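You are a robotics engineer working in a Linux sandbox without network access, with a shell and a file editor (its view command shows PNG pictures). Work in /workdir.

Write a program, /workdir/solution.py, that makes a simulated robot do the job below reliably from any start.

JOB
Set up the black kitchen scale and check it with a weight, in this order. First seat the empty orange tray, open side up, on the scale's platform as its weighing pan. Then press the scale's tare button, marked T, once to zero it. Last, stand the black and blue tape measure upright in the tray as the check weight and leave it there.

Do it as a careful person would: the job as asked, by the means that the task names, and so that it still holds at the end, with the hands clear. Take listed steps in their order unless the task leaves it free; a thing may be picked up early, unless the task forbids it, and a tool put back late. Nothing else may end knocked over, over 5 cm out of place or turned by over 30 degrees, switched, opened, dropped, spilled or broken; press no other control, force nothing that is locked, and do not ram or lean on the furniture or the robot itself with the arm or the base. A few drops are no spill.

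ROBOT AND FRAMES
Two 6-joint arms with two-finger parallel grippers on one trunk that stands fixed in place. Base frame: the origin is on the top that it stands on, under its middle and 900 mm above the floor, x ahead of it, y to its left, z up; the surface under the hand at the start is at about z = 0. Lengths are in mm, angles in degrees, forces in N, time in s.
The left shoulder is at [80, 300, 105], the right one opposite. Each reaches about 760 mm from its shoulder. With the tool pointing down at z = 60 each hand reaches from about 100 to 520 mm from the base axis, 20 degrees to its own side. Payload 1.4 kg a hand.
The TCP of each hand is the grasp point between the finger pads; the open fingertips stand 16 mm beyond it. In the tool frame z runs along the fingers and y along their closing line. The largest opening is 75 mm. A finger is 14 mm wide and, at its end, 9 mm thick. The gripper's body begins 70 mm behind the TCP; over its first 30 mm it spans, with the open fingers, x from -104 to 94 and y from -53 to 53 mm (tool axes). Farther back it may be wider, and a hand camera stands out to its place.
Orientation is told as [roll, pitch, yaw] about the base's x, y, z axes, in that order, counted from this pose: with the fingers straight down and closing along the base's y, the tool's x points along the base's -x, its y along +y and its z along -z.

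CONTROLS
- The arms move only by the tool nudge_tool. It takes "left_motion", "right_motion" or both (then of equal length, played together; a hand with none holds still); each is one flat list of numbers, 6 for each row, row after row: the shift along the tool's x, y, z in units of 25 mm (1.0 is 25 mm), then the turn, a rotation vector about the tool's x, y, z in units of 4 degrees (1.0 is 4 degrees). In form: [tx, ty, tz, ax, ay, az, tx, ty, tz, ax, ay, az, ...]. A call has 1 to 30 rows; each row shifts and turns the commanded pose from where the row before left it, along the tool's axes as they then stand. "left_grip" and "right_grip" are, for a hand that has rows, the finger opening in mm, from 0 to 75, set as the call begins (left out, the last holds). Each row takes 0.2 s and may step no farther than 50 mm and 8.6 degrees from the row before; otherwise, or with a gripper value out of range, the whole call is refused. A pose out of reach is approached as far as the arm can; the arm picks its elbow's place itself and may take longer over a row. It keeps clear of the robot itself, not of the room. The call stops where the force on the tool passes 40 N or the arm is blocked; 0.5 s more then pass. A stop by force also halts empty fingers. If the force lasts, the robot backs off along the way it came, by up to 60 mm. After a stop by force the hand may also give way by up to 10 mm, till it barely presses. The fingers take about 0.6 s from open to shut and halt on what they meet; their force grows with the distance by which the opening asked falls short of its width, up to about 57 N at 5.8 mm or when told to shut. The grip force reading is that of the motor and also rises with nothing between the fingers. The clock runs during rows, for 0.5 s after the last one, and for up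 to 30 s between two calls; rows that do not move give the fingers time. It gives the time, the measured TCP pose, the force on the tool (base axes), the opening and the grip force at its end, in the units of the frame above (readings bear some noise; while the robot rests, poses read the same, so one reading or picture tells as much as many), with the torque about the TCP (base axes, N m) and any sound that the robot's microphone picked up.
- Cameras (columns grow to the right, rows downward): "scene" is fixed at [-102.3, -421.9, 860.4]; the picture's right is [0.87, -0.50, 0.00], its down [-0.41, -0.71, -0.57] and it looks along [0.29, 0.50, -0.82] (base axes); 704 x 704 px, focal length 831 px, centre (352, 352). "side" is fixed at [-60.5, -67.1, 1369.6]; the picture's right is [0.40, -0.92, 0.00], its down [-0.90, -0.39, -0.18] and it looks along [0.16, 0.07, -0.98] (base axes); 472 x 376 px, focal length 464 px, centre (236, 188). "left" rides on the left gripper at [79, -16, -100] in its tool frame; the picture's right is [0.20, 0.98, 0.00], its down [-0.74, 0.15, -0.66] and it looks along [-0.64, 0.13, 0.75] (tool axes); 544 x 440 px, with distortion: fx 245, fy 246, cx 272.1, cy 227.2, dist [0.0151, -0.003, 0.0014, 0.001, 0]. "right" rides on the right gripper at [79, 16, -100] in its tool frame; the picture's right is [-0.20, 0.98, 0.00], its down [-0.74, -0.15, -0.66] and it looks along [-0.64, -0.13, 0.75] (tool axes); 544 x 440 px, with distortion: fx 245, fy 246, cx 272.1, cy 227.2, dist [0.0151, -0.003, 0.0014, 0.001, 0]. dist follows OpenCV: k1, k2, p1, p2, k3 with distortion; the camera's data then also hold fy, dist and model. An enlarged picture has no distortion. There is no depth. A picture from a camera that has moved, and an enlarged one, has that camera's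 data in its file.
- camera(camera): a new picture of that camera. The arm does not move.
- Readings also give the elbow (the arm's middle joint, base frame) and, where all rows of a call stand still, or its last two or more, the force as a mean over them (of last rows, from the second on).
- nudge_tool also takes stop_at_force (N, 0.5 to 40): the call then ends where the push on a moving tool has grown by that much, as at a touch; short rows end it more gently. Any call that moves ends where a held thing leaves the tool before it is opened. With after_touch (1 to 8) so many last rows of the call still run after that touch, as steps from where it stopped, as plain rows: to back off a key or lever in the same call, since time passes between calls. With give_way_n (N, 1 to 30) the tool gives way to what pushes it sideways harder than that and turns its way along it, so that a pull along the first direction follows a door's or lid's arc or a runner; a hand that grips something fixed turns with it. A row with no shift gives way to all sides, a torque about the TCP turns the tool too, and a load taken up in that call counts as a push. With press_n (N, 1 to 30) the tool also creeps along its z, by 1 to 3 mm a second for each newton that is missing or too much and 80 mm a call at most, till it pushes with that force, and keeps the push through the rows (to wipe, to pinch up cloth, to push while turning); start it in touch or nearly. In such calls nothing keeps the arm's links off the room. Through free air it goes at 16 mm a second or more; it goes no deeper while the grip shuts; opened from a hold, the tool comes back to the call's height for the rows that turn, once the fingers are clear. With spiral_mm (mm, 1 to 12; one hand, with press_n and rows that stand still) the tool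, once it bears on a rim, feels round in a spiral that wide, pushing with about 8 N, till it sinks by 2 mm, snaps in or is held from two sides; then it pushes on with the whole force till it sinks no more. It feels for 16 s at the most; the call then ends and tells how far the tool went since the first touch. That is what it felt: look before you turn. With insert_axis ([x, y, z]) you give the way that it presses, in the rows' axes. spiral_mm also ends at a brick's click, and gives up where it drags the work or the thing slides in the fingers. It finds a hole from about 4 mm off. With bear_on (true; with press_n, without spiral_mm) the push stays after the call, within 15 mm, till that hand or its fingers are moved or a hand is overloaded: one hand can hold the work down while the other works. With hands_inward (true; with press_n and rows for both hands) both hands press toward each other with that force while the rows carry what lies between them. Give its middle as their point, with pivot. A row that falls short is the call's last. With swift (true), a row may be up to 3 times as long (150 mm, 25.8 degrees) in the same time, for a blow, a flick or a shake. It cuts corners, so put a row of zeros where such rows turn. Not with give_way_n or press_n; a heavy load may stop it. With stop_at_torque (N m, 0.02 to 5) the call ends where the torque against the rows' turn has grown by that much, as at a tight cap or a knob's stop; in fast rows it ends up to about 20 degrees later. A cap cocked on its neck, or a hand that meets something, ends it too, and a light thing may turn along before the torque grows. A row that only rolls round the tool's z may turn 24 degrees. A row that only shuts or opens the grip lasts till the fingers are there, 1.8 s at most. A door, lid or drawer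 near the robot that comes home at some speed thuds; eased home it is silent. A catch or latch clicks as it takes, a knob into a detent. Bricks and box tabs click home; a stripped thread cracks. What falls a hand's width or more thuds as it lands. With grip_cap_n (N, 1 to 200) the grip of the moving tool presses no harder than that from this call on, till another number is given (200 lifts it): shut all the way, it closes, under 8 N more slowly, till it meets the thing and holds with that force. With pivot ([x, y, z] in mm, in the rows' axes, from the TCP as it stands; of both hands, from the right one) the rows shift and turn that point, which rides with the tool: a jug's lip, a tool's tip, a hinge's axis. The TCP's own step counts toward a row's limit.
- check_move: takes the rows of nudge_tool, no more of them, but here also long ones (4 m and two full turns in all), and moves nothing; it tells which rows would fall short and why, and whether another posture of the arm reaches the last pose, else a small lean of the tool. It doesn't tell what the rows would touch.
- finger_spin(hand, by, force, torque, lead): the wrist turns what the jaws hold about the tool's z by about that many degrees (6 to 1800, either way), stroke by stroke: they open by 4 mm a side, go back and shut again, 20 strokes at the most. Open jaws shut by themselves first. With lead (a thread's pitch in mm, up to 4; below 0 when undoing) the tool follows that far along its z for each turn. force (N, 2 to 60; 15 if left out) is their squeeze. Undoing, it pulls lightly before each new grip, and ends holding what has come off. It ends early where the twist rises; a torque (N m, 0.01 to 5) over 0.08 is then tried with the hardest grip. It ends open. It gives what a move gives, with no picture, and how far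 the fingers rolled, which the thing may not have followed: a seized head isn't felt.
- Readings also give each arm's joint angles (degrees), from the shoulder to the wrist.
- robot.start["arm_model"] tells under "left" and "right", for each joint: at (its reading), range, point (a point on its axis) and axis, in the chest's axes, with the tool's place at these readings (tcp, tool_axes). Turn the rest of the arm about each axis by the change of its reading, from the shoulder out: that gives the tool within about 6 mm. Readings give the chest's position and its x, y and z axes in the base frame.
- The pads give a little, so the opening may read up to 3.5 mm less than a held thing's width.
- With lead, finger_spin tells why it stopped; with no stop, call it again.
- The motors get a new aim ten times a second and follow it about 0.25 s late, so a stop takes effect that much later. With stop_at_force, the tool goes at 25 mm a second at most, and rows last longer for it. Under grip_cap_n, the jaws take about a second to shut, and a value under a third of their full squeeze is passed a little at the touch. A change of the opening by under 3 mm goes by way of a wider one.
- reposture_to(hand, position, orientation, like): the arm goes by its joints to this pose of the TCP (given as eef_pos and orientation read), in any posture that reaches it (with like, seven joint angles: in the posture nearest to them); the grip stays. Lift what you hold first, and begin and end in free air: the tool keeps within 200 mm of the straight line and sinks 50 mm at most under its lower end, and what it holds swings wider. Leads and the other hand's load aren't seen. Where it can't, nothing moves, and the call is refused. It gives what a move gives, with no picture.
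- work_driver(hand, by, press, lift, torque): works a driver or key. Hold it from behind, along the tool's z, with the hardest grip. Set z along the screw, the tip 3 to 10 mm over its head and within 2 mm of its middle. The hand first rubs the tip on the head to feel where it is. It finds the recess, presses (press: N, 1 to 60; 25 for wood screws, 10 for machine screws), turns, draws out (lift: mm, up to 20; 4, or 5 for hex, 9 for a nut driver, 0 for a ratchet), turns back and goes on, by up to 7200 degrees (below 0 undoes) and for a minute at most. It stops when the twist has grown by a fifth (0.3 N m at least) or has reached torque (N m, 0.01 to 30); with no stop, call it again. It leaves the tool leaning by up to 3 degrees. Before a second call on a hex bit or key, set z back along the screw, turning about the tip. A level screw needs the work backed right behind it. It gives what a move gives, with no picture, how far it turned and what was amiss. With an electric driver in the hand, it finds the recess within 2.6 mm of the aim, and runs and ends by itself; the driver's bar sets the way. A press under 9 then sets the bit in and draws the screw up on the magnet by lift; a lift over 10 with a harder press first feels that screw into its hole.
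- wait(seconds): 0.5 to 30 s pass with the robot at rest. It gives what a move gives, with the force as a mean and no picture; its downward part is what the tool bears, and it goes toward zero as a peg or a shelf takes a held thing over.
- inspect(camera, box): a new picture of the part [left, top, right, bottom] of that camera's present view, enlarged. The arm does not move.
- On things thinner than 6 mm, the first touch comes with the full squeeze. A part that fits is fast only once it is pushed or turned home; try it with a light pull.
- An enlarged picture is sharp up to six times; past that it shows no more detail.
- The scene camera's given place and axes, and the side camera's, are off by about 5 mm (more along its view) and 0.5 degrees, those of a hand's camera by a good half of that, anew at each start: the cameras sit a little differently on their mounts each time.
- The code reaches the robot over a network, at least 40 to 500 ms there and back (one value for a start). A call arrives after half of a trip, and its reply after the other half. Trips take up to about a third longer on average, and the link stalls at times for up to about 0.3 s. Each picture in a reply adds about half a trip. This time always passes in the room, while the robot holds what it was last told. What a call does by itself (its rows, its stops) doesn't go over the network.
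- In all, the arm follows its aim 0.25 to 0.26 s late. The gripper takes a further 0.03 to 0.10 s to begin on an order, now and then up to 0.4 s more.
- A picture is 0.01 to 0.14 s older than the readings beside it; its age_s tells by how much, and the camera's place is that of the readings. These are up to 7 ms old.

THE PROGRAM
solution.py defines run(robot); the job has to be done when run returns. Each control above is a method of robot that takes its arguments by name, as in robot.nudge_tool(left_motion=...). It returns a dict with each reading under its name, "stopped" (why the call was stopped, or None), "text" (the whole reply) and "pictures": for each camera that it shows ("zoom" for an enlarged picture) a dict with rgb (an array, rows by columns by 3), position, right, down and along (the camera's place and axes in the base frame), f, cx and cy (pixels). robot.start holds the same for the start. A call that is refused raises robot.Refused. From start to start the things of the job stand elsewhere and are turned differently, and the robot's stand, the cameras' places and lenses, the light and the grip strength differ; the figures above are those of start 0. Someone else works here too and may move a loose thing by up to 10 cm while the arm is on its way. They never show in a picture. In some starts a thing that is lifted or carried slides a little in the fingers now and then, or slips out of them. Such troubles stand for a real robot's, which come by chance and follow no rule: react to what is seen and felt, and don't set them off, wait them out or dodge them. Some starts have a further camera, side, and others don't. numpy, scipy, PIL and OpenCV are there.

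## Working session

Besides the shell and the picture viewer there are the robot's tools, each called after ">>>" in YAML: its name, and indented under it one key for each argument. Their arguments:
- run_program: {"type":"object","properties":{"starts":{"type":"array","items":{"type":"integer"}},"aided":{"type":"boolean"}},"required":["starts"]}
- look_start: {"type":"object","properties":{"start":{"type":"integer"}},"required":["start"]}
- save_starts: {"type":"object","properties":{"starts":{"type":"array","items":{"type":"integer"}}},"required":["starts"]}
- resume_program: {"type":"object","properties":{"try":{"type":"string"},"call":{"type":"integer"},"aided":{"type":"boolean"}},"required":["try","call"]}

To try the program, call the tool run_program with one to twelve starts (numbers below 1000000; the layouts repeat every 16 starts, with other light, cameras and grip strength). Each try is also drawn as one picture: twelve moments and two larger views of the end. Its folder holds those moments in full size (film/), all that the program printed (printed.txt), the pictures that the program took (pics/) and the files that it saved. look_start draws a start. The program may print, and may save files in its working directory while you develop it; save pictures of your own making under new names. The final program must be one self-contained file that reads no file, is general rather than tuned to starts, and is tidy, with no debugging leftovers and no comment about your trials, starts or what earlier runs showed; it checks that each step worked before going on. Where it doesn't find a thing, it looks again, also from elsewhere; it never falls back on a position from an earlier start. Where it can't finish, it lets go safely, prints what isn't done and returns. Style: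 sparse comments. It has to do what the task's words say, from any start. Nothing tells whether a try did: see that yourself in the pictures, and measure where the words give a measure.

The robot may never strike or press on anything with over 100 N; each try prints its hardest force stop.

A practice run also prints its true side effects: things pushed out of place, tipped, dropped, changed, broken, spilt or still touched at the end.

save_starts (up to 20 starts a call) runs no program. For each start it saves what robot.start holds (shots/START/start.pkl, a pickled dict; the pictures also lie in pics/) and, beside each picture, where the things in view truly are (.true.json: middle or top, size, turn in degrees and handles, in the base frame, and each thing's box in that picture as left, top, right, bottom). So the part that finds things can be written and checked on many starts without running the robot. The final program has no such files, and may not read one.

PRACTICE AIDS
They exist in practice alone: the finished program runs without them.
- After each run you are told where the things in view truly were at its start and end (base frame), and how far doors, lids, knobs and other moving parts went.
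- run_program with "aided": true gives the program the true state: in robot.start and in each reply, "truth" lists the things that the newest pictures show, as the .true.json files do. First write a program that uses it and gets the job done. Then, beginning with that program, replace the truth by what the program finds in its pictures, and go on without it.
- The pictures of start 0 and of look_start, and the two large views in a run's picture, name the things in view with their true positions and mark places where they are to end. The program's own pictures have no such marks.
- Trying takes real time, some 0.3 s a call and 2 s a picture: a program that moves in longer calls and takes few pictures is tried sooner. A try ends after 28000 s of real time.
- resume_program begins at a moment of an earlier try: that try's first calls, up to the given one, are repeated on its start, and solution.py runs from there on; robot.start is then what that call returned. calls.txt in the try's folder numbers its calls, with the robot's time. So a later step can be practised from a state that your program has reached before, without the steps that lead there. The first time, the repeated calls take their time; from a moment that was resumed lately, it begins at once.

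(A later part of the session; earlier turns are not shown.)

>>> run_program:
  starts: [113,115,119,126]
  aided: true

```text
start 113: the program ran to its end; ended at 201 s after 93 calls; force stops 0; side effects: none; picture: runs/018_start113/film.png
truly, at the start (base frame, mm): printed tray middle [240.0, 59.0, 15.0], turned 0.0 degrees; kitchen scale pan top [498.0, 20.0, 18.0], turned -90.0 degrees; kitchen scale tare button middle [394.0, -35.0, 19.0], slid to -0.0 (shut 0.0, open 2.0); tape measure middle [82.0, -82.0, 33.0], turned -35.0 degrees; dryer heat dial middle [432.0, 250.0, 57.0], turned to 0.0 degrees (shut 0.0, open 180.0); dryer start button middle [435.0, 380.0, 53.0], slid to -0.0 (shut 0.0, open 2.0); printed block middle [450.0, -300.0, 18.0], turned -90.0 degrees; failed print middle [370.0, 253.0, 9.0], turned -90.0 degrees; printed knob middle [350.0, -225.0, 13.0], turned 132.0 degrees; printed cup middle [450.0, -200.0, 38.0], turned -90.0 degrees; glass cleaner bottle middle [480.0, -420.0, 112.0], turned 110.0 degrees; spool dryer middle [559.0, 310.0, 46.0], turned -90.0 degrees; cleaning cloth middle [298.0, -372.0, 1.0]; glass cleaner bottle trigger middle [490.0, -449.0, 180.0], turned to -0.0 degrees (shut 0.0, open 20.0); printed cube middle [270.0, -235.0, 10.0], turned 95.0 degrees; pair of laser goggles middle [299.0, 364.0, 25.0], turned -86.0 degrees
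truly, at the end (base frame, mm): printed tray middle [501.0, 20.0, 33.0], turned -90.0 degrees; kitchen scale pan top [498.0, 20.0, 18.0], turned -90.0 degrees; kitchen scale tare button middle [394.0, -35.0, 19.0], slid to -0.0 (shut 0.0, open 2.0); tape measure middle [506.0, 22.0, 55.0], turned -16.0 degrees; plywood coaster middle [225.0, 480.0, 3.0], turned -87.0 degrees; pair of laser goggles middle [299.0, 364.0, 25.0], turned -86.0 degrees; engraver mains cord middle [322.0, 561.0, 21.0]; cleaning cloth middle [298.0, -372.0, 1.0]; clip lever middle [387.0, 449.0, 10.0], turned to -0.0 degrees (shut 0.0, open 35.0); binder clip middle [384.0, 447.0, 5.0], turned -60.0 degrees; clip lever middle [201.0, 237.0, 10.0], turned to -0.0 degrees (shut 0.0, open 35.0); binder clip middle [201.0, 234.0, 5.0], turned 10.0 degrees; dryer start button middle [435.0, 380.0, 53.0], slid to -0.0 (shut 0.0, open 2.0); printed cube middle [210.0, -235.0, 10.0], turned 58.0 degrees; glue stick cap middle [230.0, 180.0, 79.0], turned -90.0 degrees; glass cleaner bottle trigger middle [490.0, -449.0, 180.0], turned to -0.0 degrees (shut 0.0, open 20.0)
truly, parts that move: kitchen scale tare button slides from 0 (shut) to 2 (open) mm: -0 at the start, -0 to -0 on the way, -0 at the end; dryer heat dial turns from 0 (shut) to 180 (open) degrees: 0 at the start, 0 to 0 on the way, 0 at the end; dryer start button slides from 0 (shut) to 2 (open) mm: -0 at the start, -0 to -0 on the way, -0 at the end; glass cleaner bottle trigger turns from 0 (shut) to 20 (open) degrees: -0 at the start, -0 to -0 on the way, -0 at the end; clip lever turns from 0 (shut) to 35 (open) degrees: -0 at the start, -0 to -0 on the way, -0 at the end; clip lever turns from 0 (shut) to 35 (open) degrees: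 -0 at the start, -0 to -0 on the way, -0 at the end; dryer lid turns from 0 (shut) to 100 (open) degrees: -0 at the start, -0 to -0 on the way, -0 at the end; clip lever turns from 0 (shut) to 35 (open) degrees: -0 at the start, -0 to -0 on the way, -0 at the end
Setback: the tape measure slipped out of the fingers.
Setback: the tape measure is not where it was.
Done.

start 115: the program ran to its end; ended at 280 s after 114 calls; force stops 0; side effects: tape measure tipped; tape measure was dropped, not set down; picture: runs/018_start115/film.png
truly, at the start (base frame, mm): printed tray middle [240.0, 109.0, 15.0], turned 0.0 degrees; kitchen scale pan top [498.0, 70.0, 18.0], turned -90.0 degrees; kitchen scale tare button middle [394.0, 15.0, 19.0], slid to -0.0 (shut 0.0, open 2.0); tape measure middle [121.0, -117.0, 33.0], turned -158.0 degrees; dryer heat dial middle [432.0, 300.0, 57.0], turned to 0.0 degrees (shut 0.0, open 180.0); failed print middle [370.0, 303.0, 9.0], turned -90.0 degrees; printed knob middle [350.0, -175.0, 13.0], turned 132.0 degrees; printed block middle [450.0, -250.0, 18.0], turned -90.0 degrees; printed cup middle [450.0, -150.0, 38.0], turned -90.0 degrees; dryer start button middle [435.0, 430.0, 53.0], slid to -0.0 (shut 0.0, open 2.0); scorched coaster middle [350.0, 215.0, 3.0], turned -82.0 degrees; printed cube middle [270.0, -185.0, 10.0], turned 95.0 degrees; glass cleaner bottle middle [480.0, -370.0, 112.0], turned 110.0 degrees; lid middle [460.0, -50.0, 94.0], turned -90.0 degrees; glue stick cap middle [230.0, 230.0, 79.0], turned -90.0 degrees; sponge middle [510.0, 198.0, 16.0]
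truly, at the end (base frame, mm): printed tray middle [575.0, 75.0, 33.0], turned -67.0 degrees; kitchen scale pan top [498.0, 70.0, 18.0], turned -90.0 degrees; tape measure middle [386.0, 45.0, 35.0], turned -110.0 degrees; pair of laser goggles middle [299.0, 414.0, 25.0], turned -86.0 degrees; plywood coaster middle [225.0, 530.0, 3.0], turned -87.0 degrees; engraver mains cord middle [322.0, 611.0, 21.0]; clip lever middle [201.0, 287.0, 10.0], turned to -0.0 degrees (shut 0.0, open 35.0); binder clip middle [201.0, 284.0, 5.0], turned 10.0 degrees; glue stick cap middle [230.0, 230.0, 79.0], turned -90.0 degrees; cleaning cloth middle [298.0, -322.0, 1.0]; clip lever middle [387.0, 499.0, 10.0], turned to -0.0 degrees (shut 0.0, open 35.0); glue stick middle [230.0, 230.0, 39.0], turned -90.0 degrees; glass cleaner bottle trigger middle [490.0, -399.0, 180.0], turned to -0.0 degrees (shut 0.0, open 20.0); failed print middle [370.0, 303.0, 9.0], turned -90.0 degrees; dryer heat dial middle [432.0, 300.0, 57.0], turned to 0.0 degrees (shut 0.0, open 180.0); glass cleaner bottle middle [480.0, -370.0, 112.0], turned 110.0 degrees
truly, parts that move: kitchen scale tare button slides from 0 (shut) to 2 (open) mm: -0 at the start, -0 to 1.1 on the way, 1 at the end; dryer heat dial turns from 0 (shut) to 180 (open) degrees: 0 at the start, 0 to 0 on the way, 0 at the end; dryer start button slides from 0 (shut) to 2 (open) mm: -0 at the start, -0 to -0 on the way, -0 at the end; glass cleaner bottle trigger turns from 0 (shut) to 20 (open) degrees: -0 at the start, -0 to -0 on the way, -0 at the end; clip lever turns from 0 (shut) to 35 (open) degrees: -0 at the start, -0 to -0 on the way, -0 at the end; clip lever turns from 0 (shut) to 35 (open) degrees: -0 at the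 start, -0 to -0 on the way, -0 at the end; clip lever turns from 0 (shut) to 35 (open) degrees: -0 at the start, -0 to -0 on the way, -0 at the end; dryer lid turns from 0 (shut) to 100 (open) degrees: -0 at the start, -0 to -0 on the way, -0 at the end
Setback: the tape measure slipped out of the fingers.
Setback: the tape measure is not where it was.
Setback: the left hand cannot get there.
Setback: no place found to put the tray down.
Setback: no place found to put the tray down.
Setback: no place found to put the tray down.
Setback: no place found to put the tray down.
Setback: no place found to put the tray down.
Setback: no place found to put the tray down.
Setback: no place found to put the tray down.
Setback: no place found to put the tray down.
Setback: no place found to put the tray down.
Setback: no place found to put the tray down.
Setback: no place found to put the tray down.
Setback: no place found to put the tray down.
Setback: no place found to put the tray down.
Setback: no place found to put the tray down.
Setback: no place found to put the tray down.
Not done: the tray is not seated on the platform; the tape measure does not stand in the tray.

start 119: the program ran to its end; ended at 4170 s after 1054 calls; force stops 0; side effects: tape measure tipped; tape measure was dropped, not set down; picture: runs/018_start119/film.png
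truly, at the start (base frame, mm): printed tray middle [212.0, -369.0, 15.0], turned -177.0 degrees; kitchen scale pan top [498.0, -430.0, 18.0], turned -90.0 degrees; kitchen scale tare button middle [394.0, -485.0, 19.0], slid to -0.0 (shut 0.0, open 2.0); tape measure middle [-10.0, -550.0, 33.0], turned 166.0 degrees; engraver start button middle [238.0, 270.0, 53.0], slid to -0.0 (shut 0.0, open 2.0); printed bracket middle [220.0, -545.0, 20.0], turned -16.0 degrees; laser head middle [441.0, 265.0, 147.0], slid to -0.0 (shut 0.0, open 310.0); engraver power switch middle [237.0, 205.0, 52.0], turned to -12.0 degrees (shut -12.0, open 12.0); printed gear middle [220.0, -475.0, 4.0], turned -90.0 degrees; sanding block middle [240.0, -620.0, 15.0], turned -10.0 degrees; printed cube middle [210.0, -685.0, 10.0], turned 58.0 degrees; printed gear middle [295.0, -490.0, 4.0], turned -53.0 degrees; printed bracket middle [325.0, -565.0, 20.0], turned 21.0 degrees; engraver gantry middle [452.0, 436.0, 117.0], slid to -0.0 (shut -80.0, open 110.0); printed cube middle [270.0, -685.0, 10.0], turned 95.0 degrees; engraver mains cord middle [322.0, 111.0, 21.0]
truly, at the end (base frame, mm): printed tray middle [497.0, -426.0, 33.0], turned 90.0 degrees; kitchen scale pan top [498.0, -430.0, 18.0], turned -90.0 degrees; kitchen scale tare button middle [394.0, -485.0, 19.0], slid to -0.0 (shut 0.0, open 2.0); tape measure middle [247.0, -313.0, 34.0], turned 87.0 degrees; printed gear middle [215.0, -486.0, 4.0], turned -89.0 degrees; printed bracket middle [220.0, -545.0, 20.0], turned -16.0 degrees; printed gear middle [292.0, -494.0, 4.0], turned -46.0 degrees; glue stick cap middle [228.0, -259.0, 79.0], turned -86.0 degrees; engraver start button middle [238.0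, 270.0, 53.0], slid to -0.0 (shut 0.0, open 2.0); sanding block middle [240.0, -620.0, 15.0], turned -10.0 degrees; printed bracket middle [325.0, -565.0, 20.0], turned 21.0 degrees; glue stick middle [228.0, -259.0, 39.0], turned -86.0 degrees; engraver gantry middle [452.0, 436.0, 117.0], slid to -0.0 (shut -80.0, open 110.0); printed cube middle [210.0, -685.0, 10.0], turned 58.0 degrees; engraver power switch middle [237.0, 205.0, 52.0], turned to -12.0 degrees (shut -12.0, open 12.0); printed cube middle [270.0, -685.0, 10.0], turned 95.0 degrees
truly, parts that move: kitchen scale tare button slides from 0 (shut) to 2 (open) mm: -0 at the start, -0 to -0 on the way, -0 at the end; engraver start button slides from 0 (shut) to 2 (open) mm: -0 at the start, -0 to -0 on the way, -0 at the end; laser head slides from 0 (shut) to 310 (open) mm: -0 at the start, -0 to -0 on the way, -0 at the end; engraver power switch turns from -12 (shut) to 12 (open) degrees: -12 at the start, -12 to -12 on the way, -12 at the end; engraver gantry slides from -80 (shut) to 110 (open) mm: -0 at the start, -0 to -0 on the way, -0 at the end; dryer heat dial turns from 0 (shut) to 180 (open) degrees: 0 at the start, 0 to 0 on the way, 0 at the end; clip lever turns from 0 (shut) to 35 (open) degrees: -0 at the start, -0 to -0 on the way, -0 at the end; dryer start button slides from 0 (shut) to 2 (open) mm: -0 at the start, -0 to -0 on the way, -0 at the end
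Setback: the tape measure slipped out of the fingers.
Setback: the tape measure is not where it was.
Setback: the right hand fell short.
Setback: no way found to move the tape measure.
Setback: the tape measure is not where it was.
Setback: the tape measure was not found.
Setback: the right hand fell short.
Setback: the tape measure was not found.
Setback: the right hand fell short.
Setback: the tape measure was not found.
Setback: the right hand fell short.
Setback: no way found to move the tape measure.
Setback: the tape measure is not where it was.
Setback: the right hand fell short.
Setback: the tape measure was not found.
Setback: the right hand fell short.
Setback: the right hand fell short.
Setback: the tape measure was not found.
Not done: the tape measure does not stand in the tray.

start 126: the program ran to its end; ended at 210 s after 102 calls; force stops 0; side effects: gear green was pushed out of place; bracket blue was pushed out of place; picture: runs/018_start126/film.png
truly, at the start (base frame, mm): printed tray middle [190.0, 59.0, 15.0], turned 0.0 degrees; kitchen scale pan top [448.0, 20.0, 18.0], turned -90.0 degrees; kitchen scale tare button middle [344.0, -35.0, 19.0], slid to -0.0 (shut 0.0, open 2.0); tape measure middle [17.0, -113.0, 33.0], turned 73.0 degrees; dryer heat dial middle [382.0, 250.0, 57.0], turned to 0.0 degrees (shut 0.0, open 180.0); printed cup middle [400.0, -200.0, 38.0], turned -90.0 degrees; dryer start button middle [385.0, 380.0, 53.0], slid to -0.0 (shut 0.0, open 2.0); lid middle [410.0, -100.0, 94.0], turned -90.0 degrees; printed block middle [400.0, -300.0, 18.0], turned -90.0 degrees; dryer lid middle [533.0, 310.0, 98.0], turned to -0.0 degrees (shut 0.0, open 100.0); printed knob middle [300.0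, -225.0, 13.0], turned 132.0 degrees; spool dryer middle [509.0, 310.0, 46.0], turned -90.0 degrees; bead jar middle [410.0, -100.0, 49.0], turned -90.0 degrees; failed print middle [320.0, 253.0, 9.0], turned -90.0 degrees; bolt middle [576.0, -262.0, 119.0], turned -83.0 degrees; sponge middle [460.0, 148.0, 16.0]
truly, at the end (base frame, mm): printed tray middle [446.0, 24.0, 33.0], turned -90.0 degrees; kitchen scale pan top [448.0, 20.0, 18.0], turned -90.0 degrees; kitchen scale tare button middle [344.0, -35.0, 19.0], slid to -0.0 (shut 0.0, open 2.0); tape measure middle [452.0, 26.0, 55.0], turned -166.0 degrees; plywood coaster middle [175.0, 480.0, 3.0], turned -87.0 degrees; pair of laser goggles middle [249.0, 364.0, 25.0], turned -86.0 degrees; engraver mains cord middle [272.0, 561.0, 21.0]; cleaning cloth middle [248.0, -372.0, 1.0]; glass cleaner bottle trigger middle [440.0, -449.0, 180.0], turned to -0.0 degrees (shut 0.0, open 20.0); clip lever middle [337.0, 449.0, 10.0], turned to -0.0 degrees (shut 0.0, open 35.0); binder clip middle [334.0, 447.0, 5.0], turned -60.0 degrees; glass cleaner bottle middle [430.0, -420.0, 112.0], turned 110.0 degrees; engraver start button middle [188.0, 720.0, 53.0], slid to -0.0 (shut 0.0, open 2.0); dryer start button middle [385.0, 380.0, 53.0], slid to -0.0 (shut 0.0, open 2.0); engraver plug middle [420.0, 548.0, 48.0], turned -90.0 degrees; printed cube middle [160.0, -235.0, 10.0], turned 58.0 degrees
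truly, parts that move: kitchen scale tare button slides from 0 (shut) to 2 (open) mm: -0 at the start, -0 to -0 on the way, -0 at the end; dryer heat dial turns from 0 (shut) to 180 (open) degrees: 0 at the start, 0 to 0 on the way, 0 at the end; dryer start button slides from 0 (shut) to 2 (open) mm: -0 at the start, -0 to -0 on the way, -0 at the end; dryer lid turns from 0 (shut) to 100 (open) degrees: -0 at the start, -0 to -0 on the way, -0 at the end; engraver power switch turns from -12 (shut) to 12 (open) degrees: -12 at the start, -12 to -12 on the way, -12 at the end; clip lever turns from 0 (shut) to 35 (open) degrees: -0 at the start, -0 to -0 on the way, -0 at the end; engraver start button slides from 0 (shut) to 2 (open) mm: -0 at the start, -0 to -0 on the way, -0 at the end; clip lever turns from 0 (shut) to 35 (open) degrees: -0 at the start, -0 to -0 on the way, -0 at the end
Setback: the tape measure slipped out of the fingers.
Done.
```

```bash
cd /workdir/dev; ls; wc -l p*.py
```

```text
base0.py
base1.py
brief.sh
build.py
calls.py
col.py
ed.py
exp1.py
exp2.py
exp3.py
fitq.py
fits.py
hook.py
kin.py
map0.png
map18.png
mosaic.py
moved.py
old
p1_geom.py
p2_vision.py
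p3_motion.py
p4_cell.py
p5_plan.py
p6_job.py
rectp.py
replay.py
sheet.py
shots.py
sol.py
t_f.py
t_f2.py
t_f3.py
t_f4.py
t_g.py
t_g2.py
t_hand.py
t_ly2.py
t_lying.py
t_mast.py
t_off.py
t_oracle.py
t_plan.py
t_press.py
t_reg.py
t_scene.py
t_x.py
t_y.py
t_z.py
true_004.pkl
truepose.py
vis.py
  208 p1_geom.py
  369 p2_vision.py
  268 p3_motion.py
  164 p4_cell.py
  185 p5_plan.py
  247 p6_job.py
 1441 total
```

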